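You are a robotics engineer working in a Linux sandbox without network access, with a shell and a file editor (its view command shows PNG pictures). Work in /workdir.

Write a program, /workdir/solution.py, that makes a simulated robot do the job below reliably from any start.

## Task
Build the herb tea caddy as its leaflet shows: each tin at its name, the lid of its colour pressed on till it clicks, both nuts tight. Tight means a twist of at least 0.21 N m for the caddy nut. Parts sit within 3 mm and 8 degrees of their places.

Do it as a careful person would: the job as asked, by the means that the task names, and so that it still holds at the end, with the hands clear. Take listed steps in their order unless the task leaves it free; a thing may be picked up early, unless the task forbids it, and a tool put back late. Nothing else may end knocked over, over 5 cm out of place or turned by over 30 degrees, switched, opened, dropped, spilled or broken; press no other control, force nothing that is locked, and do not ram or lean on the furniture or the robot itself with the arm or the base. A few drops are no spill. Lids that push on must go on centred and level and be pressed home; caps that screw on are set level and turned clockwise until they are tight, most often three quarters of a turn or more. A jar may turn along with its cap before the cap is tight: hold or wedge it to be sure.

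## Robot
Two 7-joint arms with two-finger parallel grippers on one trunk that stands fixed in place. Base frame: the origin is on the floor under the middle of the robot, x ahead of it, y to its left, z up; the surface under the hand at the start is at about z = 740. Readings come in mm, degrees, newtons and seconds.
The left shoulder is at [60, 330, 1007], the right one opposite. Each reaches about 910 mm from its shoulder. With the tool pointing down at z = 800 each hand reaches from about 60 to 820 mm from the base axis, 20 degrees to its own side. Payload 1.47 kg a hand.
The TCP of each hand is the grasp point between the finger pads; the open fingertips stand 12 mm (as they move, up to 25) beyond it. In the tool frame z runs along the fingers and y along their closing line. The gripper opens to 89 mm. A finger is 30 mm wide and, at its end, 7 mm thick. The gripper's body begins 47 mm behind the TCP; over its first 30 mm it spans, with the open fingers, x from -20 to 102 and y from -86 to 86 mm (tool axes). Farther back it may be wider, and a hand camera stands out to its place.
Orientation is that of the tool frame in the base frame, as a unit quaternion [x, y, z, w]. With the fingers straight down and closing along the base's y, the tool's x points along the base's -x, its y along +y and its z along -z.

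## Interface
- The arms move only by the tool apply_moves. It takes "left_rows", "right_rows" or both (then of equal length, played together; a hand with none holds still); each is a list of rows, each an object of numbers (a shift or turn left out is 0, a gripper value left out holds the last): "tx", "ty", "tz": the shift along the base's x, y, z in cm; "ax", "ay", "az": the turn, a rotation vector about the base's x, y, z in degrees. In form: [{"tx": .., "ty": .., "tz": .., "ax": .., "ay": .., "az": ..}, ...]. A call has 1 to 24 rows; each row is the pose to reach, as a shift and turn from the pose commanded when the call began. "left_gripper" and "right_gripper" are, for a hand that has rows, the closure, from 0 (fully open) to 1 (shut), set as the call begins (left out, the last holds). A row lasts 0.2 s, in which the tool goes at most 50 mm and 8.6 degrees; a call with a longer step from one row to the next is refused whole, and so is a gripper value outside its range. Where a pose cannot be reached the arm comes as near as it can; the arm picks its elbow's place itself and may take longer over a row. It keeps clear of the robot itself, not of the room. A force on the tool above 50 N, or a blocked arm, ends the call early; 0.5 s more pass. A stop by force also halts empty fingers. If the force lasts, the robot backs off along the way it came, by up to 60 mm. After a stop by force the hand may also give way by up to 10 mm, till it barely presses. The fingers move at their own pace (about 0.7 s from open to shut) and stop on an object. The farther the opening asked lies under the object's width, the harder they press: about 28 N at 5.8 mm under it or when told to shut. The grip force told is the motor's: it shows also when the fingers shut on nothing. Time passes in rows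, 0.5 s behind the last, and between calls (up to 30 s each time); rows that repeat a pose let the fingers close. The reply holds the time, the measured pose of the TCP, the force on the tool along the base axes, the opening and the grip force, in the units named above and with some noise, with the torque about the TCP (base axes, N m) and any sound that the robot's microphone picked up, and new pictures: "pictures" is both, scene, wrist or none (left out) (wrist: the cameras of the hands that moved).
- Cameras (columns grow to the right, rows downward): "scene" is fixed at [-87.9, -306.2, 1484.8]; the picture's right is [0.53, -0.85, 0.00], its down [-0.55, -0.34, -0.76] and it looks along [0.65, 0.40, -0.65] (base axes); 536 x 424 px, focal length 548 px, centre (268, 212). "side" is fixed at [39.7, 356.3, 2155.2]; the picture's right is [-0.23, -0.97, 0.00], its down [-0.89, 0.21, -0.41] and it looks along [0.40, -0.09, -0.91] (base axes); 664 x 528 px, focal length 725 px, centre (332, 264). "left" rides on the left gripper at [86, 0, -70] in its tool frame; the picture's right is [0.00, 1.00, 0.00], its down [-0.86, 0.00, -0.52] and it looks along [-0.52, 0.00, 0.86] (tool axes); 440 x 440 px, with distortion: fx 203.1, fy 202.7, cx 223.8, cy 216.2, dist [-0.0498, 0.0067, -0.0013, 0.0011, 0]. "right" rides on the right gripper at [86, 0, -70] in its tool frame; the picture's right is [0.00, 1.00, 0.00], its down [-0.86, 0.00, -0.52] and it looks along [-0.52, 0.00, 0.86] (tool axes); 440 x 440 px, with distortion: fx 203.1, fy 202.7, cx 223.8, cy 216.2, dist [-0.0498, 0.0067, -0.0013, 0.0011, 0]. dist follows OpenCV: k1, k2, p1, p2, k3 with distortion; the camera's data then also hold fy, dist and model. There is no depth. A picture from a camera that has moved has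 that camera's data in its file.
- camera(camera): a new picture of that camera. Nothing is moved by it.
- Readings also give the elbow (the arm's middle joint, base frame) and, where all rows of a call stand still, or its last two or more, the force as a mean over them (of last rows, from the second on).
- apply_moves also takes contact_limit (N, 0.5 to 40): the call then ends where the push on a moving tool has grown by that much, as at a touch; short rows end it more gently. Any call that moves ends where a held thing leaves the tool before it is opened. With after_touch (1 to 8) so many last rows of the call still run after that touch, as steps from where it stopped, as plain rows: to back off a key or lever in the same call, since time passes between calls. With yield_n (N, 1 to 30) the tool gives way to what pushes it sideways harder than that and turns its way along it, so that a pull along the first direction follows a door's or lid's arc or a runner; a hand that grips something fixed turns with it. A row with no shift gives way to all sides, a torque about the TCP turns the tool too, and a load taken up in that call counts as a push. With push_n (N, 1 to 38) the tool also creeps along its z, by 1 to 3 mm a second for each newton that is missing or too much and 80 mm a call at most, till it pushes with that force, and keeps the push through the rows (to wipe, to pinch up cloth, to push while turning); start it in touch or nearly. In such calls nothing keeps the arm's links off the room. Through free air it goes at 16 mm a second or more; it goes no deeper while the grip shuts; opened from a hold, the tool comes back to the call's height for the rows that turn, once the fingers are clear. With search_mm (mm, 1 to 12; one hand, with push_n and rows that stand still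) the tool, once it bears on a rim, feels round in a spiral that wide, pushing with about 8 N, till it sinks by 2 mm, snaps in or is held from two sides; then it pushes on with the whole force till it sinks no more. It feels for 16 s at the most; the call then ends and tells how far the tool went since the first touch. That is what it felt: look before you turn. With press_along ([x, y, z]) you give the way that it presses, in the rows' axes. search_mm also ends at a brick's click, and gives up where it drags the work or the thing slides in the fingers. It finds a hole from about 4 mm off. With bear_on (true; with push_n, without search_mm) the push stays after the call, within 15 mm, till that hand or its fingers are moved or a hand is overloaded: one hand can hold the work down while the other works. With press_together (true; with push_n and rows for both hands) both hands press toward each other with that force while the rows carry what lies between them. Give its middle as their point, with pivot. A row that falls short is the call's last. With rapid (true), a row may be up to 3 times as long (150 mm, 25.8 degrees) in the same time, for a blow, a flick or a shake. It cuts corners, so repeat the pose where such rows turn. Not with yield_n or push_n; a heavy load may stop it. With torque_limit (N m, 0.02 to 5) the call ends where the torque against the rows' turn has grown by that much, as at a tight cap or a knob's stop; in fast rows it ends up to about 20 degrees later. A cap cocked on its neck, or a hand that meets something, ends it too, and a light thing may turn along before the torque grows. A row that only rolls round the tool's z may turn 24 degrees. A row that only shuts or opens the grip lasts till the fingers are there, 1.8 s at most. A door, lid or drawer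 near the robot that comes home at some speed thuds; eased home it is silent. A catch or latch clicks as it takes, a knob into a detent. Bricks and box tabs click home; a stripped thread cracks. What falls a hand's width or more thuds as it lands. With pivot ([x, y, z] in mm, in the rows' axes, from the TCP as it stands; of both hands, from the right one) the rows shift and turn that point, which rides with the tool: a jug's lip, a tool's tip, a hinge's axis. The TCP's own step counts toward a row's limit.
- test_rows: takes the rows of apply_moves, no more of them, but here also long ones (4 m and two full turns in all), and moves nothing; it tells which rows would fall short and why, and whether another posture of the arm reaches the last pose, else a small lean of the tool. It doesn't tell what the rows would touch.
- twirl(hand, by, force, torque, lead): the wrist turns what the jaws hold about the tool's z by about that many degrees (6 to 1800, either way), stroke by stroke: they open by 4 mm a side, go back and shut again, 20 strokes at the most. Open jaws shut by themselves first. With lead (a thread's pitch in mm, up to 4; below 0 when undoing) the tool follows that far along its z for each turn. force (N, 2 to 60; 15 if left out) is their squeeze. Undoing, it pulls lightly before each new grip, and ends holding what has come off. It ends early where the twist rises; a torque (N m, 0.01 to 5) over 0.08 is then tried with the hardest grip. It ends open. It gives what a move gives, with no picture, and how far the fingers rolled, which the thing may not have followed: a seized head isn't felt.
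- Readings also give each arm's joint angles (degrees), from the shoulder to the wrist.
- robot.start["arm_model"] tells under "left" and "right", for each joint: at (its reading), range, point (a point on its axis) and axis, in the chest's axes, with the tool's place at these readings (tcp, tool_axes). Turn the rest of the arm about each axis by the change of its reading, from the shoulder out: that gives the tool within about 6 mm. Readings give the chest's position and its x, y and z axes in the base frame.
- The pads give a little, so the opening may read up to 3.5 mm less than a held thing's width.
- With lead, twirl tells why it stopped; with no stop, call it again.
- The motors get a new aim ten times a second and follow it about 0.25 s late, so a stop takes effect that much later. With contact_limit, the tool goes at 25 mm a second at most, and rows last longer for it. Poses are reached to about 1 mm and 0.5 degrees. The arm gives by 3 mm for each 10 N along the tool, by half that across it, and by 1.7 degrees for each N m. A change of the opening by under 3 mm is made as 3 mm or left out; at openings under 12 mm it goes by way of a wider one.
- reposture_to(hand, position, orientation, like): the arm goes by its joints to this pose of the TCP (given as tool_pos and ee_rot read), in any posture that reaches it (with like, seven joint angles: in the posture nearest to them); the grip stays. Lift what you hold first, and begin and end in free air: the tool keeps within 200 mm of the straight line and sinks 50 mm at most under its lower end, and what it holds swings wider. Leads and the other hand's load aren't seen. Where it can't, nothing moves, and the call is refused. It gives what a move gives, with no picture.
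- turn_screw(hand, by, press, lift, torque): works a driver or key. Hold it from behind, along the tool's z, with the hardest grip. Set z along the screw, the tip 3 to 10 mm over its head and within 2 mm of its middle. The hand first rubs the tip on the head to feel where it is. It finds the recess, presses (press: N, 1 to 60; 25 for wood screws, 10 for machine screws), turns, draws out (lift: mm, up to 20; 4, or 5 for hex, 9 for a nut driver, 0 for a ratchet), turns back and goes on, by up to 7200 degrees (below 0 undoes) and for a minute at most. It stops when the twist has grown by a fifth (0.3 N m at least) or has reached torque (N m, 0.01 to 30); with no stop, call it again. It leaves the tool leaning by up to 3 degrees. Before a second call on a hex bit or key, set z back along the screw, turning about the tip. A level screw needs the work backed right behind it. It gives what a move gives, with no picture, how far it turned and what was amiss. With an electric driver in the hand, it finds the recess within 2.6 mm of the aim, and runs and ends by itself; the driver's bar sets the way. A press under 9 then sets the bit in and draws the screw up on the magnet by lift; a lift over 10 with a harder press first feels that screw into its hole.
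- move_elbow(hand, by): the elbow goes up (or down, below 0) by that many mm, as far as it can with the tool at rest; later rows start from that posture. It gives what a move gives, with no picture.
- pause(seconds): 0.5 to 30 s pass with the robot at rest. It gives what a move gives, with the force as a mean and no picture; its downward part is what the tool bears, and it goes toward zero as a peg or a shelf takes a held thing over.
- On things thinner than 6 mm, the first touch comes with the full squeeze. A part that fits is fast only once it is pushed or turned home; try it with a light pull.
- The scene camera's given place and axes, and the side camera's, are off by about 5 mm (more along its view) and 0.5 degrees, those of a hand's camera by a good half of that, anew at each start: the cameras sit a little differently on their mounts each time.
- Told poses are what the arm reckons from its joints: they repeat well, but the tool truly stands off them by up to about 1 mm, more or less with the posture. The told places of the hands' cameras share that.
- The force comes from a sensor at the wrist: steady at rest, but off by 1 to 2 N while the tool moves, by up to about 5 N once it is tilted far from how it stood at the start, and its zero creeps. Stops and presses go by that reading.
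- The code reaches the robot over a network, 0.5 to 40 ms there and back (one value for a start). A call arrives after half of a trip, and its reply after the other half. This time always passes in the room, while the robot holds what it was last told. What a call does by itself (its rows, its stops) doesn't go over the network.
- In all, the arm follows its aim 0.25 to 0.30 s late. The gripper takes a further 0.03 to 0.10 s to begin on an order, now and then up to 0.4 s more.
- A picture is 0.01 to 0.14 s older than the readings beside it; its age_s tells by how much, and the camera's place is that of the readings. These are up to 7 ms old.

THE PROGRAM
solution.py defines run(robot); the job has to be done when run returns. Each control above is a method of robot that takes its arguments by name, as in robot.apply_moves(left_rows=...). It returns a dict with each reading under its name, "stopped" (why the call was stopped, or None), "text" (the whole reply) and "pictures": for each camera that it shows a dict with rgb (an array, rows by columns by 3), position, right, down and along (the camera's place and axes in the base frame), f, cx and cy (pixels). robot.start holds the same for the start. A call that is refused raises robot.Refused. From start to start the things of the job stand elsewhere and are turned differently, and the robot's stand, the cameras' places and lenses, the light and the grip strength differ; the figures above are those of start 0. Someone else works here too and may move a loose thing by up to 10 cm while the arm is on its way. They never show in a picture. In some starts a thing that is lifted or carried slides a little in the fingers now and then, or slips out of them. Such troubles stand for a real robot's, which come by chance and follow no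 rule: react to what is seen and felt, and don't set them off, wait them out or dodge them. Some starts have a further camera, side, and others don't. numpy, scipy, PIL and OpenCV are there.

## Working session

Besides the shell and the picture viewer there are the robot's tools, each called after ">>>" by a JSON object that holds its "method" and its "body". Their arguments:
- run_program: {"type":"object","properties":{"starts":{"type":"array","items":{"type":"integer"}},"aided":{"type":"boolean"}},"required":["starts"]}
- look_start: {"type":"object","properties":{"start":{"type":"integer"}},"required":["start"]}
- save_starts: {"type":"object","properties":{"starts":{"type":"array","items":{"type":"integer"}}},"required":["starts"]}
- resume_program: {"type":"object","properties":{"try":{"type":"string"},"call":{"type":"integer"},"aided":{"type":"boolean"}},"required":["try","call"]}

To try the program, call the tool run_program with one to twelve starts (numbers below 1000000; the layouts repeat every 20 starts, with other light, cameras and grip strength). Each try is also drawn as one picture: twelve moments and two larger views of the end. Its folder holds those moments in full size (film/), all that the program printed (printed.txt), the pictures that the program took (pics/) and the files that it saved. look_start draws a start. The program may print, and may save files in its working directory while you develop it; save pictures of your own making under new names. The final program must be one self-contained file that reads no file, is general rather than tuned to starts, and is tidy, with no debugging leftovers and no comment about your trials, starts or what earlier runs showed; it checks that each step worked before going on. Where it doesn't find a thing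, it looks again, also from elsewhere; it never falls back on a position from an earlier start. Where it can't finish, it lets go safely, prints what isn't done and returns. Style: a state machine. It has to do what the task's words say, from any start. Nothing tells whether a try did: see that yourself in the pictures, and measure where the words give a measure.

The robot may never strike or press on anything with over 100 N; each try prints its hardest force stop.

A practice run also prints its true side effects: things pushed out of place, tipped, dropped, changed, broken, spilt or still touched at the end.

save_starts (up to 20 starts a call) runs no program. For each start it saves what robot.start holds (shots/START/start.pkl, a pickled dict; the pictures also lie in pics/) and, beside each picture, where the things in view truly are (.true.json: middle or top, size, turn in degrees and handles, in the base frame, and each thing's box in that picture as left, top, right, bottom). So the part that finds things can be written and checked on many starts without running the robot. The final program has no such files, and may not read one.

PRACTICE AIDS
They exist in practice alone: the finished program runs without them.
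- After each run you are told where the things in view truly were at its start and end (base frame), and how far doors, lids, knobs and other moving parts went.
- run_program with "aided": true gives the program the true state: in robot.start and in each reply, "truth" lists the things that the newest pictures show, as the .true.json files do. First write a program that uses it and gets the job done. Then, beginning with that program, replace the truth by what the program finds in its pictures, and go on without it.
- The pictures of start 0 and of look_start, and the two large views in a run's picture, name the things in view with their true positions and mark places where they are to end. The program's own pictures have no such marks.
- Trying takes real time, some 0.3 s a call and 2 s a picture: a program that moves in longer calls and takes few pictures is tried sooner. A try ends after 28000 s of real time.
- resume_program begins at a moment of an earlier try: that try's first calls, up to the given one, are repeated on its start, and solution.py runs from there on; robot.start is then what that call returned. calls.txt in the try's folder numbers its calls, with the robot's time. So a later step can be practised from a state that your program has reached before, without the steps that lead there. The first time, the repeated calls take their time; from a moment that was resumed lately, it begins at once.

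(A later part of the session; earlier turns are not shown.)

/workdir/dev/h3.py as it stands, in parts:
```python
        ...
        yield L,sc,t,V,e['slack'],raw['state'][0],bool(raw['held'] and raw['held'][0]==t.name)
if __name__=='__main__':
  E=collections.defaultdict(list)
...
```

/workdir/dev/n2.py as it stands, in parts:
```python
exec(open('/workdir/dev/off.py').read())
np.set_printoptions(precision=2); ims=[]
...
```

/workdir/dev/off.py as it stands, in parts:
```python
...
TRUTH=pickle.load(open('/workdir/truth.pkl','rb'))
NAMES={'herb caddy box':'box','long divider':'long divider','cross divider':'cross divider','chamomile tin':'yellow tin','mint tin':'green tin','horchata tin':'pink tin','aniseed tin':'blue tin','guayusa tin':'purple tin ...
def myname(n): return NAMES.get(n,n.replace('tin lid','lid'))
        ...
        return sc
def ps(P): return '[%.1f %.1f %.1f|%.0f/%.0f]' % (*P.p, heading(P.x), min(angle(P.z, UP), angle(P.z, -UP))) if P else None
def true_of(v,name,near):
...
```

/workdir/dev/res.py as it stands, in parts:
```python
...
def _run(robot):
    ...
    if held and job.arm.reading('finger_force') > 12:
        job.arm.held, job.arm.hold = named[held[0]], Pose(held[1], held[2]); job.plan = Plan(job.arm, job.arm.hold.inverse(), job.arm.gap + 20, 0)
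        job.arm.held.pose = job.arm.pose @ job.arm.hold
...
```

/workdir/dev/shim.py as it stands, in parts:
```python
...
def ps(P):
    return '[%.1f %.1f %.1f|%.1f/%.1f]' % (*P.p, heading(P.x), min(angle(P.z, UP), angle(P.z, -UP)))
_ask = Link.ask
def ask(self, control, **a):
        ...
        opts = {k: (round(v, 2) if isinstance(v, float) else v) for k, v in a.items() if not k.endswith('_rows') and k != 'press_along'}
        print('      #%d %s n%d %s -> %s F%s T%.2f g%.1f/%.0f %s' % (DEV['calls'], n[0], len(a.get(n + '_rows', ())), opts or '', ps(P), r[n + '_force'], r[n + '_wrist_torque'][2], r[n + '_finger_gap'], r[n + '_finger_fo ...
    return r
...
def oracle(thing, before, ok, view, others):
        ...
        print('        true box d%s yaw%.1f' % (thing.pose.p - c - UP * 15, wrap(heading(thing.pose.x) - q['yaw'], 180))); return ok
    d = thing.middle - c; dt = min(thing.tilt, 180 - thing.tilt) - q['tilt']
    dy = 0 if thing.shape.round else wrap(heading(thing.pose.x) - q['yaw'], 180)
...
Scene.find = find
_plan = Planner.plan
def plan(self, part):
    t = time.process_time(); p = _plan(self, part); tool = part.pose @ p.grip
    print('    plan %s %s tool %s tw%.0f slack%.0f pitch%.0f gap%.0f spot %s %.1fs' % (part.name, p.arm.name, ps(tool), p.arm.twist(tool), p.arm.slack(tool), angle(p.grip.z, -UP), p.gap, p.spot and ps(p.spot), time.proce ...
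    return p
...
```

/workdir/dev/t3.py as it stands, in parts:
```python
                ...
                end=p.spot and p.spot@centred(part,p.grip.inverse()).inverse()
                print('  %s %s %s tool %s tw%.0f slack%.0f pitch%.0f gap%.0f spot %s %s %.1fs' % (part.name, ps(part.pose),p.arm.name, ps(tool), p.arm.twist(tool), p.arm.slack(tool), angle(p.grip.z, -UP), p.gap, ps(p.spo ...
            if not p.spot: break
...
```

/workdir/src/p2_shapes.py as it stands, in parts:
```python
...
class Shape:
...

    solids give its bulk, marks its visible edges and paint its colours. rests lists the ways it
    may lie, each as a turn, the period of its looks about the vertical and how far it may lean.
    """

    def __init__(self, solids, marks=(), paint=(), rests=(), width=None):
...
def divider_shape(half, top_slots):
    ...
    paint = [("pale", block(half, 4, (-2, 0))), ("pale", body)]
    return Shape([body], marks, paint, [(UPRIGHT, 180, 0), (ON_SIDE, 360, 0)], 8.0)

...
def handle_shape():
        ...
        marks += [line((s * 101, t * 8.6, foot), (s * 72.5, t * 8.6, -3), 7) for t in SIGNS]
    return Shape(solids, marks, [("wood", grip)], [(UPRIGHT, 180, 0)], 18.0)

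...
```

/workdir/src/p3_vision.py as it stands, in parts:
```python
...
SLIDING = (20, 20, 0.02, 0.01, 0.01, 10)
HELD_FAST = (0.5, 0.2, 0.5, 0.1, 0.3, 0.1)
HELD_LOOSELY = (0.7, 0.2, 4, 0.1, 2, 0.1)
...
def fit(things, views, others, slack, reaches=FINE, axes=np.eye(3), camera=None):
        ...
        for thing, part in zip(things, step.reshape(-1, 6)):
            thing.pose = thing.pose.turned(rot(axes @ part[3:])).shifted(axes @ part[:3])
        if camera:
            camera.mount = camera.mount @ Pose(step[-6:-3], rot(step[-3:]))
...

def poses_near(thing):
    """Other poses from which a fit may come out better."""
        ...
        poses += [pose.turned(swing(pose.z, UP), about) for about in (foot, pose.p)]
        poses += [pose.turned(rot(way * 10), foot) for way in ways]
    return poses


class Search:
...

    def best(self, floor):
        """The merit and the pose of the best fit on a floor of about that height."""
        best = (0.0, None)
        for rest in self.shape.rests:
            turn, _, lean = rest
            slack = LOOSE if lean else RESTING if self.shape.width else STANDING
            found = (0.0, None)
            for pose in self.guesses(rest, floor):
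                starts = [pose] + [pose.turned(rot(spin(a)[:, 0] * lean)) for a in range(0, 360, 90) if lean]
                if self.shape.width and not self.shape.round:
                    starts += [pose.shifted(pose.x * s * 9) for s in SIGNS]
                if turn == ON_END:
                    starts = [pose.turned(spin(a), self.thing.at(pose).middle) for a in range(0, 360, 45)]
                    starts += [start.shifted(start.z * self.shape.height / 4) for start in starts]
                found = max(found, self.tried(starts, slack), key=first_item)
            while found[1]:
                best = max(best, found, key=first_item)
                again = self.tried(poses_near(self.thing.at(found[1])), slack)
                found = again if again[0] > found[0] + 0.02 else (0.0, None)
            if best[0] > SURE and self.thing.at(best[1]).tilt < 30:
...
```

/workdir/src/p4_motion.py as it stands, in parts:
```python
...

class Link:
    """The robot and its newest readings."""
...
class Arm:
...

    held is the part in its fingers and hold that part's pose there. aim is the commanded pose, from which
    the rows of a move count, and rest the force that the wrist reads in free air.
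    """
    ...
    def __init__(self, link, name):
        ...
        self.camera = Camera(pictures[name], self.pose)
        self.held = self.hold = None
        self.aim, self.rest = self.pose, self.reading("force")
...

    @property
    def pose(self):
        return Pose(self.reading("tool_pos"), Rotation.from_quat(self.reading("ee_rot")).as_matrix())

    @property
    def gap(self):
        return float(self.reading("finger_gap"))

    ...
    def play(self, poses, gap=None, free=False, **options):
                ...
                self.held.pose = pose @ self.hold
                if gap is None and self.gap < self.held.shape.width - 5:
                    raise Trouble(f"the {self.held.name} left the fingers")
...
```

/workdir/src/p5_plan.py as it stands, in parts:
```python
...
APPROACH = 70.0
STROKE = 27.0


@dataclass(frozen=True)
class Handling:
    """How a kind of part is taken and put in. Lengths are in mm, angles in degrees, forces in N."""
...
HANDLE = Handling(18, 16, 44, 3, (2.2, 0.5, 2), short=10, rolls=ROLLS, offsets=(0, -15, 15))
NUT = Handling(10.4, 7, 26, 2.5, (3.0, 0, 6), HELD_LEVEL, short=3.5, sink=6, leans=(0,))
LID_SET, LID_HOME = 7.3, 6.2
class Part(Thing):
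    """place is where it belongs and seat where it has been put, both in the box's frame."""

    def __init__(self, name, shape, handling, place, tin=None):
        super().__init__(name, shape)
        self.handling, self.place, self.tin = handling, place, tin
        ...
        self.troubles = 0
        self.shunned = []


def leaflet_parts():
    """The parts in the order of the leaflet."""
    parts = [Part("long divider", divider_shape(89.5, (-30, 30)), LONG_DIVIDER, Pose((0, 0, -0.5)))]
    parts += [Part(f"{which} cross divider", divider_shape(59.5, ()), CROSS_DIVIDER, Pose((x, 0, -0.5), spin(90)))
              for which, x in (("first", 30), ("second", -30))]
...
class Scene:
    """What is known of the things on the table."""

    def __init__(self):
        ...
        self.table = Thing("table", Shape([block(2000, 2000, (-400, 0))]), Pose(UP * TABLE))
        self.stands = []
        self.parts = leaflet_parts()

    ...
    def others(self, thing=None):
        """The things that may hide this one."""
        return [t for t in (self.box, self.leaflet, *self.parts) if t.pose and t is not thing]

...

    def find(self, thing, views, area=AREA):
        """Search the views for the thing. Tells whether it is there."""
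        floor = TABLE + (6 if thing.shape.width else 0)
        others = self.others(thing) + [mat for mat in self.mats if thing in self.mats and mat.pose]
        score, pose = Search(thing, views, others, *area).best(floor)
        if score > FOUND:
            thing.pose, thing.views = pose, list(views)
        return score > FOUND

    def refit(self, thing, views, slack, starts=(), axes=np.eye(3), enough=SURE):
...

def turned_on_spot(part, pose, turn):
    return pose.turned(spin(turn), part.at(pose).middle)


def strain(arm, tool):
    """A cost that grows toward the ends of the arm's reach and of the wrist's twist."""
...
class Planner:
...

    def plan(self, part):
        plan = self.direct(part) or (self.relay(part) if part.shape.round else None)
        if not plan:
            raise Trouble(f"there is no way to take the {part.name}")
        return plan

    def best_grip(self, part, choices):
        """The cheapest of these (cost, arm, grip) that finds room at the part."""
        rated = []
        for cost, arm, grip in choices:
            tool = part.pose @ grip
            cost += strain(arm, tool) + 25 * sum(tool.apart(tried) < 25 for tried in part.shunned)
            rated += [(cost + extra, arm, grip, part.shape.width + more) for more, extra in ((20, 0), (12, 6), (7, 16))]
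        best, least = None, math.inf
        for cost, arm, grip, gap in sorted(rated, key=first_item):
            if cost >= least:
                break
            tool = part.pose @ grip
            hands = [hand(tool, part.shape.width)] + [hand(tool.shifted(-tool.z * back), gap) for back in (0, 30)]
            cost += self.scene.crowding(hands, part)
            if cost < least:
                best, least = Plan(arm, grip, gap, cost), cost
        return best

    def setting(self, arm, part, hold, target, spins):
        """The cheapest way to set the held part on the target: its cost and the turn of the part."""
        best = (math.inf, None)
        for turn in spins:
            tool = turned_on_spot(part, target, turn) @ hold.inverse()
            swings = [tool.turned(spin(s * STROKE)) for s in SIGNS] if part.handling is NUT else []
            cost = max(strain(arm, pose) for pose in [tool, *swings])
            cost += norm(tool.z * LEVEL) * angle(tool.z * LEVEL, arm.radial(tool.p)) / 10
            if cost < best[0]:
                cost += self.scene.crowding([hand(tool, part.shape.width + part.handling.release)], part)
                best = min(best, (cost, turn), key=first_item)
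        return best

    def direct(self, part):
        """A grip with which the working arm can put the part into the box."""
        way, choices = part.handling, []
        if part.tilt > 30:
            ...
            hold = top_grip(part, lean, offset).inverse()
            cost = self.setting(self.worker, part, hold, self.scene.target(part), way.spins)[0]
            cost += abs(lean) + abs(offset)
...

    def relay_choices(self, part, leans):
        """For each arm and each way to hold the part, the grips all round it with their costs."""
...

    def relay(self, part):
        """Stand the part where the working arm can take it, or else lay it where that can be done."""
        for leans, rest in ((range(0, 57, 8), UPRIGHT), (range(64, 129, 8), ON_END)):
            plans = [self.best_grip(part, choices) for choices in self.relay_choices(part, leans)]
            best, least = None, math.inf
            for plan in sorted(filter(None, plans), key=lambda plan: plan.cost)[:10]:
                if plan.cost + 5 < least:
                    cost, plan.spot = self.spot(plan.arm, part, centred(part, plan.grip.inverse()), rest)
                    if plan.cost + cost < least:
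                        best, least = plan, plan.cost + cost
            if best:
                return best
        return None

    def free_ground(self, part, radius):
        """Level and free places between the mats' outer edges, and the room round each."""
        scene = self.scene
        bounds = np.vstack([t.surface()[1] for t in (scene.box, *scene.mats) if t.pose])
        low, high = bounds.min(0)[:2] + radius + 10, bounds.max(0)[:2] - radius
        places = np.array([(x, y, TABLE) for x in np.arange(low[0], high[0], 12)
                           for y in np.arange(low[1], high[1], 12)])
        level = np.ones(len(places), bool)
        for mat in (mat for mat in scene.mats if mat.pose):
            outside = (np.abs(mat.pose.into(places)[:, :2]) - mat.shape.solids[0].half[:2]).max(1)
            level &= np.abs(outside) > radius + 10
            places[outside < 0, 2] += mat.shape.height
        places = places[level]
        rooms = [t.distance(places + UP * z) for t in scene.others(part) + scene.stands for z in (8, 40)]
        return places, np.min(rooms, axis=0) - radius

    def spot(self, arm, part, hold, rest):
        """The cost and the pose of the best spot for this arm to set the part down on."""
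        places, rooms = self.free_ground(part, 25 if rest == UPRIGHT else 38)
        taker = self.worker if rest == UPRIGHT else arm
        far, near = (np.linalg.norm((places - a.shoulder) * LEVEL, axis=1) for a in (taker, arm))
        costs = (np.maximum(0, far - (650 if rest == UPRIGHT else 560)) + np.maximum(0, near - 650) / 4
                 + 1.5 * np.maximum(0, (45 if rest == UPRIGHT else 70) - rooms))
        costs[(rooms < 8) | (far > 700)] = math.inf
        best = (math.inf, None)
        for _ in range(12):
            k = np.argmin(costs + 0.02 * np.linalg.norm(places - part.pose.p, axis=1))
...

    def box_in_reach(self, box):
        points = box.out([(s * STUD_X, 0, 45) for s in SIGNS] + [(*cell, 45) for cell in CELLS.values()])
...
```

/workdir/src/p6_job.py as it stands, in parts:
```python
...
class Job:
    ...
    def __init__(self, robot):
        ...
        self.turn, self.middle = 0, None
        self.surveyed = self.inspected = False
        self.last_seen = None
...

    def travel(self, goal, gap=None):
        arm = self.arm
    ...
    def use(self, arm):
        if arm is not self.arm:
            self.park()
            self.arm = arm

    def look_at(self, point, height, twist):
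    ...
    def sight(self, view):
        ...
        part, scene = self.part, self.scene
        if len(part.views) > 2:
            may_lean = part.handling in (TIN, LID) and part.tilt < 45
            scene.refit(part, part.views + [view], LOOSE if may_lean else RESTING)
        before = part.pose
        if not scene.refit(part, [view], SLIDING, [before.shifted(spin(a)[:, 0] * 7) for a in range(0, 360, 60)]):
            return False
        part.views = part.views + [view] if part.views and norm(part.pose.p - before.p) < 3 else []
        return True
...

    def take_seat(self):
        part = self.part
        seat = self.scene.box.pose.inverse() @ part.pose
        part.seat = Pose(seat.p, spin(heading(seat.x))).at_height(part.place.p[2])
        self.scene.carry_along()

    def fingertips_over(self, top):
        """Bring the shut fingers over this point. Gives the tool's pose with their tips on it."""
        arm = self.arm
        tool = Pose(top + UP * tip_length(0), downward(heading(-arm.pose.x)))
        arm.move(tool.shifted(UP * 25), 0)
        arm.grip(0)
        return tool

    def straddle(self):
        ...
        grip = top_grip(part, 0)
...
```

```bash
cd /workdir && cp -r src dev/src_029 && cat > /tmp/e.py <<'E'
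exec(open('/workdir/dev/sub.py').read())
# ---- shapes
sub('p2','''    solids give its bulk, marks its visible edges and paint its colours. rests lists the ways it
    may lie, each as a turn, the period of its looks about the vertical and how far it may lean.
''','''    solids give its bulk, marks its visible edges and paint its colours. rests lists the ways it
    may lie, each as a turn, the period of its looks about the vertical and how far it may lean.
    A part has a width between the fingers.
''')
sub('p2','[(UPRIGHT, 180, 0), (ON_SIDE, 360, 0)], 8.0)','[(UPRIGHT, 180, 0), (ON_SIDE, 360, 25)], 8.0)')
sub('p2','[(UPRIGHT, 180, 0)], 18.0)','[(UPRIGHT, 180, 0), ((95, 0, 0), 360, 8)], 18.0)')
sub('p2','''    @property
    def tilt(self):''','''    @property
    def flipped(self):
        """Its pose with top and bottom exchanged."""
        return self.pose.turned(rot(self.pose.x * 180), self.middle)

    @property
    def tilt(self):''')
# ---- vision
sub('p3','''HELD_FAST = (''','''HELD_OUT = (3, 3, 3, 4, 4, 4)
HELD_ASKEW = (2, 1, 3, 12, 4, 2)
HELD_FAST = (''')
sub('p3','''            thing.pose = thing.pose.turned(rot(axes @ part[3:])).shifted(axes @ part[:3])
''','''            turn = rot(axes @ part[3:])
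            if thing.shape.round:
                turn = swing(thing.pose.z, turn @ thing.pose.z)
            thing.pose = thing.pose.turned(turn).shifted(axes @ part[:3])
''')
sub('p3','''        poses += [pose.turned(rot(way * 10), foot) for way in ways]
    return poses
''','''        poses += [pose.turned(rot(way * 10), foot) for way in ways]
    return poses + [thing.flipped] * flips
''')
sub('p3','def poses_near(thing):','def poses_near(thing, flips):')
sub('p3','''    def best(self, floor):
        """The merit and the pose of the best fit on a floor of about that height."""
        best = (0.0, None)
        for rest in self.shape.rests:
            turn, _, lean = rest
''','''    def best(self, floor, fallen):
        """The merit and the pose of the best fit on a floor of about that height.

        What has fallen may lean, and what is round or on its side may lie either way round.
        """
        best = (0.0, None)
        for rest in self.shape.rests:
            turn, _, lean = rest
            lean = max(lean, 15 * fallen)
''')
sub('p3','''                starts = [pose] + [pose.turned(rot(spin(a)[:, 0] * lean)) for a in range(0, 360, 90) if lean]
                if self.shape.width and not self.shape.round:
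                    starts += [pose.shifted(pose.x * s * 9) for s in SIGNS]
                if turn == ON_END:
                    starts = [pose.turned(spin(a), self.thing.at(pose).middle) for a in range(0, 360, 45)]
                    starts += [start.shifted(start.z * self.shape.height / 4) for start in starts]
''','''                middle, axes = self.thing.at(pose).middle, (pose.x, pose.y)[:1 + self.shape.round]
                starts = [pose] + [pose.turned(rot(axis * s * lean)) for axis in axes for s in SIGNS if lean]
                if self.shape.width and not self.shape.round:
                    starts += [pose.shifted(pose.x * s * 9) for s in SIGNS]
                if turn == ON_END:
                    starts = [pose.turned(spin(a), middle) for a in range(0, 360, 45)]
                    starts += [start.shifted(start.z * self.shape.height / 4) for start in starts]
                elif turn != UPRIGHT and self.shape.width:
                    starts += [start.turned(spin(180), middle) for start in starts]
''')
sub('p3','''                again = self.tried(poses_near(self.thing.at(found[1])), slack)
''','''                flips = bool(self.shape.width) and (turn != UPRIGHT or fallen and self.shape.round)
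                again = self.tried(poses_near(self.thing.at(found[1]), flips), slack)
''')
# ---- motion
sub('p4','''    held is the part in its fingers and hold that part's pose there. aim is the commanded pose, from which
    the rows of a move count, and rest the force that the wrist reads in free air.''','''    held is the part in its fingers, hold that part's pose and width its width there. aim is the commanded
    pose, from which the rows of a move count, and rest the force that the wrist reads in free air.''')
sub('p4','self.held = self.hold = None','self.held = self.hold = self.width = None')
sub('p4','self.gap < self.held.shape.width - 5','self.gap < self.width - 5')
E
python /tmp/e.py && cat > /tmp/e.py <<'E'
exec(open('/workdir/dev/sub.py').read())
sub('p5','''STROKE = 27.0
''','''STROKE = 27.0
MEETING = (500.0, 0.0, 930.0)
''')
sub('p5','''        self.stands = []
        self.parts''','''        self.stands, self.hands = [], []
        self.parts''')
sub('p5','''    """What is known of the things on the table."""''','''    """What is known of the things on the table. hands has the other hand while a part is handed over."""''')
sub('p5','''(self.box, self.leaflet, *self.parts) if t.pose and t is not thing]''','''(self.box, self.leaflet, *self.parts, *self.hands) if t.pose and t is not thing]''')
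sub('p5','''    def find(self, thing, views, area=AREA):
        """Search the views for the thing. Tells whether it is there."""
        floor = TABLE + (6 if thing.shape.width else 0)
        others = self.others(thing) + [mat for mat in self.mats if thing in self.mats and mat.pose]
        score, pose = Search(thing, views, others, *area).best(floor)
        if score > FOUND:
            thing.pose, thing.views = pose, list(views)
        return score > FOUND
''','''    def floor(self, points):
        """The height of the table or mat under each point, and how far off the next mat's edge is."""
        heights, margins = np.full(points.shape[:-1], TABLE), np.full(points.shape[:-1], math.inf)
        for mat in (mat for mat in self.mats if mat.pose):
            outside = (np.abs(mat.pose.into(points)[..., :2]) - mat.shape.solids[0].half[:2]).max(-1)
            heights[outside < -3] += mat.shape.height
            margins = np.minimum(margins, np.abs(outside))
        return heights, margins

    def settle(self, part):
        """A part that is seen about on the table or a mat rests on it."""
        skin = part.surface()[0]
        above = (skin[:, 2] - self.floor(skin)[0]).min()
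        if -8 < above < 5:
            part.pose = part.pose.shifted(-UP * above)

    def find(self, thing, views, area=AREA, fallen=False):
        """Search the views for the thing; for a fallen one also on the box. Tells whether it is there."""
        others = self.others(thing) + [mat for mat in self.mats if thing in self.mats and mat.pose]
        search, best = Search(thing, views, others, *area), (0.0, None)
        for height in (6, 50, 72) if fallen else (6 if thing.shape.width else 0,):
            if best[0] < SURE:
                best = max(best, search.best(TABLE + height, fallen), key=first_item)
        if best[0] > FOUND:
            thing.pose, thing.views = best[1], list(views)
        return best[0] > FOUND

    def try_flipped(self, part, views):
        """Take the part as lying the other way round if that fits the views clearly better."""
        trial, others = part.at(part.flipped), self.others(part)
        fit([trial], views, others, RESTING, COARSE)
        if merit(trial, views, others) > 1.15 * merit(part, views, others):
            part.pose = trial.pose
''')
s=open('/workdir/src/p5_plan.py').read()
a=s.index('@dataclass\nclass Plan:'); b=s.index('def turned_on_spot')
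s=s[:a]+'''class Grip(Pose):
    """The tool's pose in a part's frame, and the width that the fingers find there."""

    def __init__(self, pose, width):
        super().__init__(pose.p, pose.R)
        self.width = width


@dataclass
class Plan:
    """How to move a part. With a spot it is only brought there, to be taken anew."""

    arm: Arm
    grip: Grip
    gap: float      # the opening on the way to the part
    cost: float
    spot: Pose = None


def centred(part, hold):
    """The part's pose in the tool's frame once the fingers have shut on it."""
    closing = hold.R[1]
    if part.shape.round or abs(closing[1]) > 0.8:
        square = closing * (LEVEL if part.shape.round else [0, 1, 0])
        hold = hold.turned(swing(hold.R @ square, [0, 1, 0]))
    return hold.shifted(-hold.out(part.shape.solids[0].pose.p) * [0, 1, 0])


def grip_at(width, depth, beyond, lean, offset=0.0, roll=0.0):
    """The grip with the fingertips so far beyond a point at that depth."""
    axes = rot((roll, 0, 0)) @ rot((0, lean, 0)) @ downward(0)
    return Grip(Pose(np.array([offset, 0, -depth]) + axes[:, 2] * (beyond - tip_length(width)), axes), width)


def top_grip(part, lean, offset=0.0, roll=0.0):
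    beyond = 6 - 15 * abs(math.tan(math.radians(lean)))
    return grip_at(part.shape.width, part.handling.depth - 6, beyond, lean, offset, roll)


def low_grips(part):
    """Grips that leave the part's top free for the other hand, with their costs."""
    shape, leans = part.shape, (0, -8, 8)
    if not shape.round:
        length, thickness, depth = shape.solids[0].half
        return [(abs(lean) + 10 * abs(offset) / length, grip_at(2 * depth, depth, thickness - 1.5 - abs(lean) / 4,
                                                                lean, offset, 90 + roll))
                for lean in leans for roll in range(-36, 37, 6)
                for offset in {s * far for s in SIGNS for far in (44.5, length - 15)}]
    width, beyond = (16, 4) if part.handling is NUT else (shape.width, part.handling.depth)
    grips = [(abs(lean), grip_at(width, shape.height, beyond - abs(lean) / 4, 180 + lean)) for lean in leans]
    if part.handling is TIN:
        grips += [(abs(lean), grip_at(width, 46, 10, s * 90 + lean)) for s in SIGNS for lean in leans]
    return grips


def all_round(part, grip):
    return [Grip(Pose(R=spin(yaw)) @ grip, grip.width) for yaw in part.handling.spins]


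'''+s[b:]
a=s.index('    def plan(self, part):'); b=s.index('    def setting(')
s=s[:a]+'''    def plan(self, part):
        """Put the part in directly, or stand it nearer first, or hand it from one arm to the other."""
        if self.worker.held or self.helper.held:
            taker = self.helper if self.worker.held else self.worker
            plan = self.best_grip(part, [(cost, taker, grip) for cost, grip in self.taking_grips(part)])
        else:
            plan = self.direct(part) or self.relay(part) or self.best_grip(part, [
                (cost + extra + self.slant(part, turned), arm, turned) for cost, grip in low_grips(part)
                for turned in all_round(part, grip) for arm, extra in ((self.helper, 0), (self.worker, 40))
                if self.slant(part, turned) < 25])
        if not plan:
            raise Trouble(f"there is no way to take the {part.name}")
        return plan

    @staticmethod
    def slant(part, grip):
        """A cost that grows as the fingers point away from straight down."""
        return angle(part.pose.R @ grip.z, -UP) ** 2 / 100

    @staticmethod
    def taking_grips(part):
        return [(abs(offset), grip) for offset in part.handling.offsets
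                for grip in all_round(part, top_grip(part, 0, offset))]

    def best_grip(self, part, choices):
        """The cheapest of these (cost, arm, grip) that finds room at the part."""
        rated = []
        for cost, arm, grip in choices:
            tool = part.pose @ grip
            cost += strain(arm, tool) + 25 * sum(tool.apart(tried) < 25 for tried in part.shunned)
            rated += [(cost + extra, arm, grip, grip.width + more) for more, extra in ((20, 0), (12, 6), (7, 16))]
        best, least = None, math.inf
        for cost, arm, grip, gap in sorted(rated, key=first_item):
            if cost >= least:
                break
            tool = part.pose @ grip
            hands = [hand(tool, grip.width)] + [hand(tool.shifted(-tool.z * back), gap) for back in (0, 30)]
            cost += self.scene.crowding(hands, part)
            if cost < least:
                best, least = Plan(arm, grip, gap, cost), cost
        return best

    def meeting(self, giver, part):
        """The pose in which the giver's hand best holds out the part for the other to take it by its top."""
        taker, own = self.helper if giver is self.worker else self.worker, giver.hold.inverse()
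        rated = []
        for cost, grip in self.taking_grips(part):
            room = hand(grip, grip.width + 12).clearance(hand(own, giver.width), 8.0)
            facing = swing(own.z - grip.z, [0, -giver.side, 0])
            for turn in range(0, 360, 10) if room > -1 else ():
                pose = Pose(MEETING, rot((0, turn, 0)) @ facing)
                giving, taking = pose @ own, pose @ grip
                upward = (giving.z + taking.z) @ [-0.5, 0, 1] - (giving.x + taking.x)[2] / 4
                rated.append((cost - room + strain(giver, giving) + strain(taker, taking) + 10 * upward, giving))
        cost, giving = min(rated, key=first_item, default=(math.inf, None))
        if cost == math.inf:
            raise Trouble("it cannot be handed over")
        return giving

'''+s[b:]
a=s.index('    def relay_choices'); b=s.index('    def box_in_reach')
s=s[:a]+'''    def relay(self, part):
        """A grip and a spot with which either arm stands the part where the working arm can take it."""
        if part.handling is TIN:
            grips = [(lean ** 2 / 100 + extra, grip_at(part.shape.width, depth, 8, lean))
                     for lean in range(-56, 57, 8) for depth, extra in ((28, 0), (15, 8))]
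        else:
            grips = [(lean ** 2 / 30, top_grip(part, lean)) for lean in range(-16, 17, 8)]
        plans = [self.best_grip(part, [(cost + self.slant(part, turned), arm, turned)
                                       for turned in all_round(part, grip) if self.slant(part, turned) < 40])
                 for cost, grip in grips for arm in (self.worker, self.helper)]
        best, least = None, math.inf
        for plan in sorted(filter(None, plans), key=lambda plan: plan.cost)[:10]:
            if plan.cost + 5 < least:
                cost, plan.spot = self.spot(plan.arm, part, centred(part, plan.grip.inverse()))
                if plan.cost + cost < least:
                    best, least = plan, plan.cost + cost
        return best

    def free_ground(self, part):
        """Places and turns between the mats' outer edges, and the room round the part if it stands level there."""
        scene, cell = self.scene, 10
        length, radius = part.shape.skin.max(0)[:2]
        bounds = np.vstack([t.surface()[1] for t in (scene.box, *scene.mats) if t.pose])
        low, high = bounds.min(0)[:2] + radius, bounds.max(0)[:2] - radius
        places = np.stack(np.meshgrid(*map(np.arange, low, high, (cell, cell)), [0.0]), -1)[:, :, 0]
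        places[..., 2], margins = scene.floor(places)
        rooms = [t.distance(places + UP * z) for t in scene.others(part) + scene.stands for z in (8, 40)]
        rooms = (np.min(rooms, axis=0) - radius) * (margins > radius + 10)
        found, reach = [], round((length - radius) / cell)
        for yaw in range(0, 180, 30) if reach else (0,):
            spine, end = np.zeros([2 * reach + 1] * 2, np.uint8), np.round(spin(yaw)[:2, 0] * reach).astype(int)
            cv2.line(spine, (reach - end).tolist(), (reach + end).tolist(), 1)
            along = cv2.erode(rooms, spine, borderValue=0)
            found.append(np.dstack([places, np.full(rooms.shape, yaw), along]).reshape(-1, 5))
        found = np.vstack(found)
        return found[:, :3], found[:, 3], found[:, 4]

    def spot(self, arm, part, hold):
        """The cost and the pose of the best spot for this arm to stand the part on."""
        places, yaws, rooms = self.free_ground(part)
        far, near = (np.linalg.norm((places - a.shoulder) * LEVEL, axis=1) for a in (self.worker, arm))
        costs = np.maximum(0, far - 650) + np.maximum(0, near - 650) / 4 + 1.5 * np.maximum(0, 45 - rooms)
        costs[(rooms < 8) | (far > 700)] = math.inf
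        best = (math.inf, None)
        for _ in range(12):
            k = np.argmin(costs + 0.02 * np.linalg.norm(places - part.pose.p, axis=1))
            if costs[k] + 3 >= best[0]:
                break
            pose = Pose(places[k] + UP * part.shape.height, spin(yaws[k]))
            cost, turn = self.setting(arm, part, hold, pose)
            if costs[k] + cost < best[0]:
                best = (costs[k] + cost, pose.turned(spin(turn)))
            costs[np.linalg.norm(places - places[k], axis=1) < 30] = math.inf
        return best

'''+s[b:]
open('/workdir/src/p5_plan.py','w').write(s)
sub('p5','''def turned_on_spot(part, pose, turn):
    return pose.turned(spin(turn), part.at(pose).middle)


''','')
sub('p5','def setting(self, arm, part, hold, target, spins):','def setting(self, arm, part, hold, target):')
sub('p5','''        for turn in spins:
            tool = turned_on_spot(part, target, turn) @ hold.inverse()''','''        for turn in part.handling.spins:
            tool = target.turned(spin(turn)) @ hold.inverse()''')
sub('p5','self.scene.target(part), way.spins)[0]','self.scene.target(part))[0]')
sub('p5','short=3.5, sink=6, leans=(0,))','short=3.5, sink=6, spins=ANY_SPIN, leans=(0,))')
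E
grep -n "NUT = " src/p5_plan.py; grep -n "spins" src/p*.py
```

```text
37:NUT = Handling(10.4, 7, 26, 2.5, (3.0, 0, 6), HELD_LEVEL, short=3.5, sink=6, leans=(0,))
src/p5_plan.py:24:    spins: tuple = (0, 180)         # the turns in which it fits its place
src/p5_plan.py:34:TIN = Handling(19, 5.5, 70, 3, (4.0, 0, 2), HELD_LOOSELY, short=10, spins=ANY_SPIN)
src/p5_plan.py:35:LID = Handling(11, 5, 34, 2.5, (2.5, 0, 1.5), HELD_LOOSELY, spins=ANY_SPIN)
src/p5_plan.py:241:    def setting(self, arm, part, hold, target, spins):
src/p5_plan.py:244:        for turn in spins:
src/p5_plan.py:261:            cost = self.setting(self.worker, part, hold, self.scene.target(part), way.spins)[0]
src/p6_job.py:314:                self.turn = self.planner.setting(arm, part, arm.hold, scene.target(part), part.handling.spins)[1]
```

```bash
cd /workdir && python - <<'E'
s=open('/tmp/e.py').read()
s=s.replace('''    closing = hold.R[1]
    if part.shape.round or abs(closing[1]) > 0.8:
        square = closing * (LEVEL if part.shape.round else [0, 1, 0])
        hold = hold.turned(swing(hold.R @ square, [0, 1, 0]))
''','''    if abs(hold.z[1]) < 0.6:
        z = unit(hold.z * [1, 0, 1])
        y = np.array([0, 1 if part.shape.round or hold.y[1] > 0 else -1, 0])
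        hold = Pose(hold.p, np.array([cross(y, z), y, z]).T)
''').replace("grip.width) for yaw in part.handling.spins]","grip.width) for yaw in (ANY_SPIN if part.shape.round else (0, 180))]")
s=s[:s.index("sub('p5','short=3.5")]
open('/tmp/e.py','w').write(s)
E
python /tmp/e.py && cat > /tmp/e.py <<'E'
exec(open('/workdir/dev/sub.py').read())
sub('p6','''        if arm is not self.arm:
            self.park()
            self.arm = arm
''','''        """Go on with this arm. The other one is parked, unless it holds out a part."""
        if arm is not self.arm:
            other = self.arm
            if not other.held:
                self.scene.hands = [hand(arm.pose, arm.gap)] if arm.held else []
                self.park()
            self.scene.hands = [hand(other.pose, other.gap)] if other.held else []
            self.arm = arm
''')
sub('p6','''    def travel(self, goal, gap=None):''','''    @property
    def other(self):
        return self.right if self.arm is self.left else self.left

    def travel(self, goal, gap=None):''')
sub('p6','''        if len(part.views) > 2:
            may_lean = part.handling in (TIN, LID) and part.tilt < 45
            scene.refit(part, part.views + [view], LOOSE if may_lean else RESTING)
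        before = part.pose
        if not scene.refit(part, [view], SLIDING, [before.shifted(spin(a)[:, 0] * 7) for a in range(0, 360, 60)]):
            return False
''','''        if self.other.held:
            return scene.refit(part, [view], HELD_OUT)
        if len(part.views) > 2:
            may_lean = part.fallen or part.handling in (TIN, LID) and part.tilt < 45
            scene.refit(part, part.views + [view], LOOSE if may_lean else RESTING)
        scene.settle(part)
        before = part.pose
        if not scene.refit(part, [view], SLIDING, [before.shifted(spin(a)[:, 0] * 7) for a in range(0, 360, 60)]):
            return False
''')
sub('p6','self.planner.setting(arm, part, grip.inverse(), part.pose, ANY_SPIN)[1]','self.planner.setting(arm, part, grip.inverse(), part.pose)[1]')
sub('p6','''            if scene.find(part, views, (centre[:2] - 230, centre[:2] + 230)):
''','''            if scene.find(part, views, (centre[:2] - 230, centre[:2] + 230), part.fallen):
''')
sub('p6','''        if scene.find(part, self.look_over_table((0, -20 * part.troubles, 10 * part.troubles))):
''','''        if scene.find(part, self.look_over_table((0, -20 * part.troubles, 10 * part.troubles)), AREA, part.fallen):
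''')
sub('p6','''        part = self.part
        for _ in range(3):
            self.plan = plan = self.planner.plan(part)
            self.use(plan.arm)
            before = part.pose
            tool = before @ plan.grip
            if part.tilt > 4 and len(part.views) > 3:
                twist = 180 + wrap(self.arm.twist(tool) - 90, 200)
                part.views = part.views + [self.look_at(part.middle, 120, twist)]
            self.travel(tool.shifted(-tool.z * APPROACH), plan.gap)
            if not self.sight(self.arm.look()):
                return self.search
            tool = part.pose @ plan.grip
            if part.pose.apart(before) < 5 and self.arm.reaches(tool):
                return self.pick
        return self.pick
''','''        part = self.part
        for _ in range(3):
            self.plan = plan = self.planner.plan(part)
            self.use(plan.arm)
            before, doubtful = part.pose, part.fallen or part.tilt > 45
            tool = before @ plan.grip
            if part.tilt > 4 and len(part.views) > 2:
                twist = 180 + wrap(self.arm.twist(tool) - 90, 200)
                part.views = part.views + [self.look_at(part.middle, 120, twist)]
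            self.travel(tool.shifted(-tool.z * APPROACH), plan.gap)
            view = self.arm.look()
            if not self.sight(view):
                raise Lost("it is not where it was")
            if doubtful and not self.other.held and (part.shape.round or part.tilt > 45):
                self.scene.try_flipped(part, part.views[-2:] or [view])
            if part.pose.apart(before) < 5 and self.arm.reaches(part.pose @ plan.grip):
                return self.pick
        raise Lost("it does not show clearly")
''')
sub('p6','''        arm.play([tool.shifted(-tool.z * back) for back in (APPROACH, 55, 40, 40)], free=True)
''','''        way = [tool.shifted(-tool.z * back) for back in (APPROACH, 55, 40, 40)]
        arm.play(arm.path(arm.aim, way[0]) + way[1:], free=True)
''')
sub('p6','''            raise Trouble("it is not between the fingers")
''','''            raise Lost("it is not between the fingers")
''')
sub('p6','''        if abs(arm.gap - part.shape.width) > 3:
            part.shunned.append(tool)
            raise Trouble(f"the fingers shut to {arm.gap:.0f} mm")
        arm.held, arm.hold, part.seat, part.views = part, hold, None, []
        arm.withdraw(UP, APPROACH)
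        return self.aim
''','''        if abs(arm.gap - plan.grip.width) > 3:
            part.shunned.append(tool)
            raise Lost(f"the fingers shut to {arm.gap:.0f} mm")
        arm.held, arm.hold, arm.width = part, hold, plan.grip.width
        part.seat, part.views = None, []
        if self.other.held:
            return self.take_over
        arm.withdraw(UP, APPROACH)
        return self.carry

    def carry(self):
        """Settle where the held part goes next."""
        if self.arm.hold.z[2] > -0.5:
            return self.hold_out
        return self.aim if self.plan.spot or self.arm is self.left else self.set_aside

    def hold_out(self):
        """Measure how the part sits in the fingers, and hold its top toward the other hand."""
        arm, part = self.arm, self.part
        view = arm.look()
        askew = [part.pose.turned(rot(view.tool.x * s * 12), part.middle) for s in SIGNS if not part.shape.round]
        self.scene.refit(part, [view], HELD_ASKEW if askew else part.handling.held, askew, view.tool.R, enough=1.0)
        arm.hold = view.tool.inverse() @ part.pose
        self.travel(self.planner.meeting(arm, part))
        return self.locate

    def take_over(self):
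        """Both hands hold the part. The one that brought it lets go."""
        taker, self.arm = self.arm, self.other
        self.let_go(self.arm.gap + 16, APPROACH)
        self.use(taker)
        return self.carry
''')
sub('p6','scene.target(part), part.handling.spins)[1]','scene.target(part))[1]')
sub('p6','self.planner.spot(self.arm, self.part, self.arm.hold, UPRIGHT)[1]','self.planner.spot(self.arm, self.part, self.arm.hold)[1]')
sub('p6','''        """Choose a spot for a part that sits too badly in the fingers to be put in."""''','''        """Choose a spot for a part that cannot be put in as it is held."""''')
sub('p6','''        part.pose = self.plan.spot
        return self.locate if self.sight(arm.look()) else self.search
''','''        part.pose = self.plan.spot
        if not self.sight(arm.look()):
            raise Lost("it does not stand where it was set down")
        return self.locate
''')
s=open('/workdir/src/p6_job.py').read()
a=s.index('    def recover(self):'); b=s.index('    def finish(self):')
s=s[:a]+'''    def recover(self):
        """Get the hands clear after a trouble and go back to a state that looks afresh."""
        part = self.part
        if not self.surveyed:
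            return self.survey
        self.arm.rest_for_a_moment()
        for arm in (self.arm, self.other):
            if arm.held and abs(arm.gap - arm.width) > 4:
                arm.held, part.fallen, self.lost = None, True, True
        if not self.arm.held:
            self.back_off()
            if self.other.held:
                self.use(self.other)
            elif self.scene.hands:
                self.use(self.other)
                self.back_off()
        arm = self.arm
        if arm.held:
            arm.move(arm.drawn_in(arm.aim.shifted(UP * max(0, TABLE + 90 - part.bottom))))
            refused = self.visits[part, "insert"] % 2 == 0 and self.failed == self.insert
            return self.set_aside if refused else self.carry
        if not (part.done or part.handling is NUT):
            part.seat = None
        return self.search if self.lost or not part.pose else self.choose

    def give_up(self):
        """Put down what a hand holds and leave."""
        if self.other.held:
            self.back_off()
            self.use(self.other)
        arm = self.arm
        if arm.held:
            places, yaws, rooms = self.planner.free_ground(arm.held)
            near = np.linalg.norm((places - arm.shoulder) * LEVEL, axis=1) < 660
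            best = np.argmax(rooms - 1000 * ~near)
            tool = arm.posed(arm.pose.p, -UP, 180)
            part = arm.held.at(tool @ arm.hold)
            tool = tool.shifted(places[best] - part.middle * LEVEL - UP * part.bottom)
            self.travel(tool.shifted(UP * APPROACH))
            arm.feel(tool.shifted(-UP * 15), 4)
        self.let_go(min(FULL_GAP, arm.gap + 12), APPROACH)
        return self.finish

'''+s[b:]
open('/workdir/src/p6_job.py','w').write(s)
E
python /tmp/e.py; grep -n "def run" -A18 src/p6_job.py | head -30
```

```text
37:    def run(self, state):
38-        while state:
39-            self.visits[self.part, state.__name__] += 1
40-            try:
41-                if state == self.pick and self.visits[self.part, "pick"] > MOST_TROUBLES + 3:
42-                    raise Trouble("it has been taken up too often")
43-                state = state()
44-            except Trouble as trouble:
45-                print(f"{self.part.name}: {trouble}")
46-                self.part.troubles += 1
47-                if self.part.troubles > MOST_TROUBLES + 2:
48-                    break
49-                state = self.recover if self.part.troubles <= MOST_TROUBLES else self.give_up
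50-        missing = [part.name for part in self.scene.parts if not part.done]
51-        print("Not done: " + ", ".join(missing) if missing else "The caddy is built.")
52-
53-    # ------------------------------------------------------------ moves and looks that states share
54-
55-    @property
--
585:def run(robot):
586-    job = Job(robot)
587-    job.run(job.survey)
```

```bash
cd /workdir && cat > /tmp/e.py <<'E'
exec(open('/workdir/dev/sub.py').read())
sub('p4','''class Link:''','''class Lost(Trouble):
    """The part does not lie as it was thought to."""


class Link:''')
sub('p5','raise Trouble(f"there is no way to take the {part.name}")','raise Lost("there is no way to take it")')
sub('p5','''        self.shunned = []
''','''        self.shunned = []

    @property
    def disturbed(self):
        """After any trouble it may have fallen over."""
        return self.troubles > 0
''')
sub('p5','''    """place is where it belongs and seat where it has been put, both in the box's frame."""''','''    """place is where it belongs and seat where it has been put, both in the box's frame.

    shunned has the poses at which taking it or setting it down has failed.
    """''')
sub('p5','''        costs[(rooms < 8) | (far > 700)] = math.inf
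''','''        costs += sum(50 * (np.linalg.norm((places - tried.p) * LEVEL, axis=1) < 60) for tried in part.shunned)
        costs[(rooms < 8) | (far > 700)] = math.inf
''')
s=open('/workdir/src/p6_job.py').read().replace('part.fallen or','part.disturbed or').replace(', part.fallen)',', part.disturbed)')
a=s.index('    def recover(self):'); b=s.index('    def give_up(self):')
s=s[:a]+'''    def recover(self):
        """Get the hands clear after a trouble and go back to a state that looks afresh."""
        part = self.part
        if not self.surveyed:
            return self.survey
        for arm in (self.left, self.right):
            if arm.held and abs(arm.gap - arm.width) > 4:
                arm.held, self.lost = None, True
        if not self.arm.held:
            self.back_off()
            if self.scene.hands or self.other.held:
                self.use(self.other)
        arm = self.arm
        if arm.held:
            arm.move(arm.drawn_in(arm.aim.shifted(UP * max(0, TABLE + 90 - part.bottom))))
            self.plan.spot = None
            return self.carry if part.troubles % 2 or arm.hold.z[2] > -0.5 else self.set_aside
        if not (part.done or part.handling is NUT):
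            part.seat = None
        return self.search if self.lost or not part.pose else self.choose

'''+s[b:]
open('/workdir/src/p6_job.py','w').write(s)
sub('p6','''                self.part.troubles += 1
''','''                self.part.troubles += 1
                self.lost = isinstance(trouble, Lost)
''')
sub('p6','self.surveyed = self.inspected = False','self.surveyed = self.inspected = self.lost = False')
sub('p6','''    def take_seat(self):''','''    def back_off(self):
        """Open the fingers if they press, and draw the hand up clear of all things."""
        arm = self.arm
        if arm.reading("finger_force") > 12:
            arm.grip(min(FULL_GAP, arm.gap + 8))
        back = APPROACH if self.scene.hands else max(0, TABLE + 100 - hand(arm.pose, arm.gap).bottom)
        arm.move(arm.drawn_in(arm.aim.shifted(-arm.pose.z * back)))

    def take_seat(self):''')
sub('p6','''        else:
            raise Trouble("something is in the way on the spot")
''','''        else:
            part.shunned.append(self.plan.spot)
            raise Trouble("something is in the way on the spot")
''')
sub('shim',"def find(self, thing, views, area=AREA):\n    t = time.process_time(); ok = _find(self, thing, views, area)","def find(self, thing, views, *a):\n    t = time.process_time(); ok = _find(self, thing, views, *a)")
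sub('shim',"return '[%.1f %.1f %.1f|%.1f/%.1f]' % (*P.p, heading(P.x), min(angle(P.z, UP), angle(P.z, -UP)))","return '[%.1f %.1f %.1f|%.1f/%.1f]' % (*P.p, heading(P.x), 180 - angle(P.z, UP) if tool else angle(P.z, UP))")
sub('shim',"def ps(P):","def ps(P, tool=False):")
sub('shim',"opts or '', ps(P), r[n","opts or '', ps(P, True), r[n")
sub('shim',"p.arm.name, ps(tool), p.arm","p.arm.name, ps(tool, True), p.arm")
sub('shim',"dt = min(thing.tilt, 180 - thing.tilt) - q['tilt']","dt = thing.tilt - q['tilt']")
sub('shim',"_plan = Planner.plan\n","""_flip = Scene.try_flipped
def try_flipped(self, part, views):
    trial, others, before = part.at(part.flipped), self.others(part), part.pose
    fit([trial], views, others, RESTING, COARSE)
    a, b = evidence(part, views, others), evidence(trial, views, others); _flip(self, part, views)
    print('    flip? %s as is e%.2f c%.2f flipped e%.2f c%.2f %s' % (part.name, *a, *b, 'FLIPPED' if part.pose is not before else ''))
Scene.try_flipped = try_flipped
_plan = Planner.plan
""")
E
python /tmp/e.py; sed -i 's/job.arm.held, job.arm.hold = named\[held\[0\]\], Pose(held\[1\], held\[2\]);/job.arm.held, job.arm.hold, job.arm.width = named[held[0]], Pose(held[1], held[2]), job.arm.gap;/' dev/res.py
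sed -i "s/return '\[%.1f %.1f %.1f|%.0f\/%.0f\]' % (\*P.p, heading(P.x), min(angle(P.z, UP), angle(P.z, -UP))) if P else None/return '[%.1f %.1f %.1f|%.0f\/%.0f]' % (*P.p, heading(P.x), angle(P.z, UP)) if P else None/" dev/off.py
export OMP_NUM_THREADS=1 OPENBLAS_NUM_THREADS=1; python build.py && cat > dev/f1.py <<'E'
exec(open('/workdir/dev/off.py').read())
def fake_arm(name,cam):
    a=Arm.__new__(Arm); a.name,a.side=name,1 if name=='left' else -1; a.shoulder=np.array([60,330*a.side,1007.]); a.held=None; a.camera=cam; return a
def setup(run,pic):
    L=Log(run); sc=L.scene(pic=pic); first=L.scene(tag='survey')
    sc.stands=[Thing("stands", stands_shape(p.shape.solids[0].half[0]), p.pose) for p in first.parts[:3]]
    return L,sc,Planner(sc,fake_arm('left',L.cams['left']),fake_arm('right',L.cams['right']))
def show(pl,part):
    t=time.time(); p=pl.plan(part); tool=part.pose@p.grip
    print('plan',p.arm.name,ps(tool),'grip',ps(p.grip),'w',p.grip.width,'gap',p.gap,'cost %.0f'%p.cost,'spot',ps(p.spot),'%.1fs'%(time.time()-t)); return p
def chain(pl,part):
    p=show(pl,part); a=p.arm; hold=centred(part,p.grip.inverse())
    if hold.z[2]>-0.5:
        t=time.time(); a.held,a.hold,a.width=part,hold,p.grip.width
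        g=pl.meeting(a,part); part.pose=g@hold; print(' give',g.p,'z',g.z*10,'x',g.x*10,'tw %.0f'%a.twist(g),'%.1fs'%(time.time()-t))
        pl.scene.hands=[hand(g,a.width)]; q=show(pl,part); T=part.pose@q.grip; print(' take z',T.z*10,'x',T.x*10,'tw %.0f'%q.arm.twist(T))
        a.held=None; pl.scene.hands=[]
        if q.arm is pl.helper: t=time.time(); c,s=pl.spot(q.arm,part,centred(part,q.grip.inverse())); print(' spot',c,ps(s),'%.1fs'%(time.time()-t))
if __name__=='__main__':
  for run,pic,name,ids in (('029_start60',19,'long divider',(17,18,19)),('029_start62',91,'purple tin',(89,90,91)),('029_start62',36,'pink tin',(34,35,36))):
    L,sc,pl=setup(run,pic); part=[p for p in sc.parts if p.name==name][0]; c=part.middle; part.pose=None; part.troubles=1
    V=[L.view(i) for i in ids]; t=time.time()
    sc.find(part,V,(c[:2]-230,c[:2]+230),True); print(name,ps(part.pose),part.middle,'%.2f %.2f'%evidence(part,V,sc.others(part)),'%.1fs'%(time.time()-t),true_of(V[-1],name,c))
    sc.settle(part); print(' settled',part.middle)
    chain(pl,part)
E
python dev/f1.py
```

```text
1997 lines
long divider [507.3 521.8 753.3|-88/103] [525.1 522.4 757.4] 0.82 0.82 3.7s {'name': 'long divider', 'centre': [525.0, 522.0, 761.0], 'size': [179.0, 8.0, 37.0], 'yaw': -88.0, 'tilt': 115, 'foot_top_z': [748.0, 773.0]}
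 settled [525.1 522.4 757.5]
plan left [522.4 444.6 780.8|-86/165] grip [77.8 23.5 -18.2|-8/90] w 36.5 gap 56.5 cost 135 spot None 1.6s
 give [552.5  37.  983. ] z [ 4.2 -7.1 -5.7] x [8. 0. 6.] tw 195 0.0s
plan right [497.1 -4.8 933.8|8/125] grip [0.0 0.0 6.8|-0/180] w 8.0 gap 28.0 cost 0 spot None 0.0s
 take z [ 4.2  7.1 -5.7] x [7.4 1.  6.7] tw 167
 spot 1.4037502563203135 [513.4 87.7 776.5|0/0] 0.0s
purple tin [468.9 -36.6 754.0|-158/97] [440.9 -46.7 757.7] 0.62 0.63 11.4s {'name': 'guayusa tin', 'centre': [437.0, -48.0, 763.0], 'size': [46.0, 46.0, 60.0], 'yaw': -69.0, 'tilt': 90, 'foot_top_z': [732.0, 794.0]}
 settled [440.9 -46.7 765.6]
plan left [454.8 -41.6 773.6|-160/123] grip [-9.8 0.0 -16.4|180/140] w 45.8 gap 65.8 cost 53 spot [497.4 227.7 800.0|75/0] 2.5s
pink tin [462.4 -4.9 793.2|-0/1] [463.   -4.9 763.2] 0.78 0.94 1.3s {'name': 'horchata tin', 'centre': [464.0, -5.0, 770.0], 'size': [46.0, 46.0, 60.0], 'yaw': -79.0, 'tilt': 0, 'foot_top_z': [740.0, 800.0]}
 settled [463.   -4.9 770.4]
plan left [462.3 -4.9 804.6|-45/179] grip [0.0 0.0 4.2|-45/180] w 45.8 gap 65.8 cost 5 spot None 0.1s
```

```bash
cd /workdir && export OMP_NUM_THREADS=1 OPENBLAS_NUM_THREADS=1; cat > dev/f2.py <<'E'
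__name__='x'; exec(open('/workdir/dev/f1.py').read())
L,sc,pl=setup('029_start62',91); part=[p for p in sc.parts if p.name=='purple tin'][0]
V=[L.view(i) for i in (89,90,91)]; ims=[]
c=np.array([437,-48,763.]); z=spin(-159)[:,0]*-1
for s in (1,-1):
    R=swing(UP,z*s); part.pose=Pose(c+z*s*30,R); fit([part],V,sc.others(part),RESTING,COARSE); print(s,ps(part.pose),part.pose.z,part.middle,evidence(part,V,sc.others(part)))
    for v in V+[L.view(92)]:
        print('   ',evidence(part,[v],sc.others(part)),[(c,round(float(np.mean(sample(v.colour(c),v.project(part.pose.out(P)[v.shows(part.pose.out(P),part,sc.others(part))])))),2)) for c,P in part.shape.spots if v.shows(part.pose.out(P),part,sc.others(part)).any()])
        ims.append(crop(v,[part],part.middle,300,4 if v.index<92 else 2.2))
mont(ims,4,'/tmp/a.png')
E
python dev/f2.py
```

```text
1 [465.9 -37.8 758.8|-70/90] [0.9 0.3 0. ] [437.7 -48.  758.7] (np.float64(0.37846205290555246), np.float32(0.5216322))
    (np.float64(0.36830379431190824), np.float32(0.57434183)) [('purple', 0.65), ('tinted', 0.97), ('plain', 0.0)]
    (np.float64(0.41097433031155406), np.float32(0.5518598)) [('purple', 0.56), ('tinted', 1.0), ('plain', 0.0)]
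    (np.float64(0.2931599753708415), np.float32(0.41816404)) [('purple', 0.55), ('tinted', 0.2), ('plain', 0.0)]
    (np.float64(0.29272736590627885), np.float32(0.54689735)) [('purple', 0.57), ('tinted', 0.91), ('plain', 0.0)]
-1 [407.8 -59.4 757.2|-69/90] [-0.9 -0.4  0. ] [435.9 -48.8 757.1] (np.float64(0.7775812830563531), np.float32(0.8632366))
    (np.float64(0.7500327150100021), np.float32(0.89955217)) [('purple', 0.99), ('plain', 0.74)]
    (np.float64(0.8031433168928894), np.float32(0.81399214)) [('purple', 0.99), ('plain', 0.52)]
    (np.float64(0.7120796927907589), np.float32(0.86883146)) [('purple', 0.97), ('plain', 0.69)]
    (np.float64(0.5867994532417973), np.float32(0.81291085)) [('purple', 0.95), ('plain', 0.56)]
```

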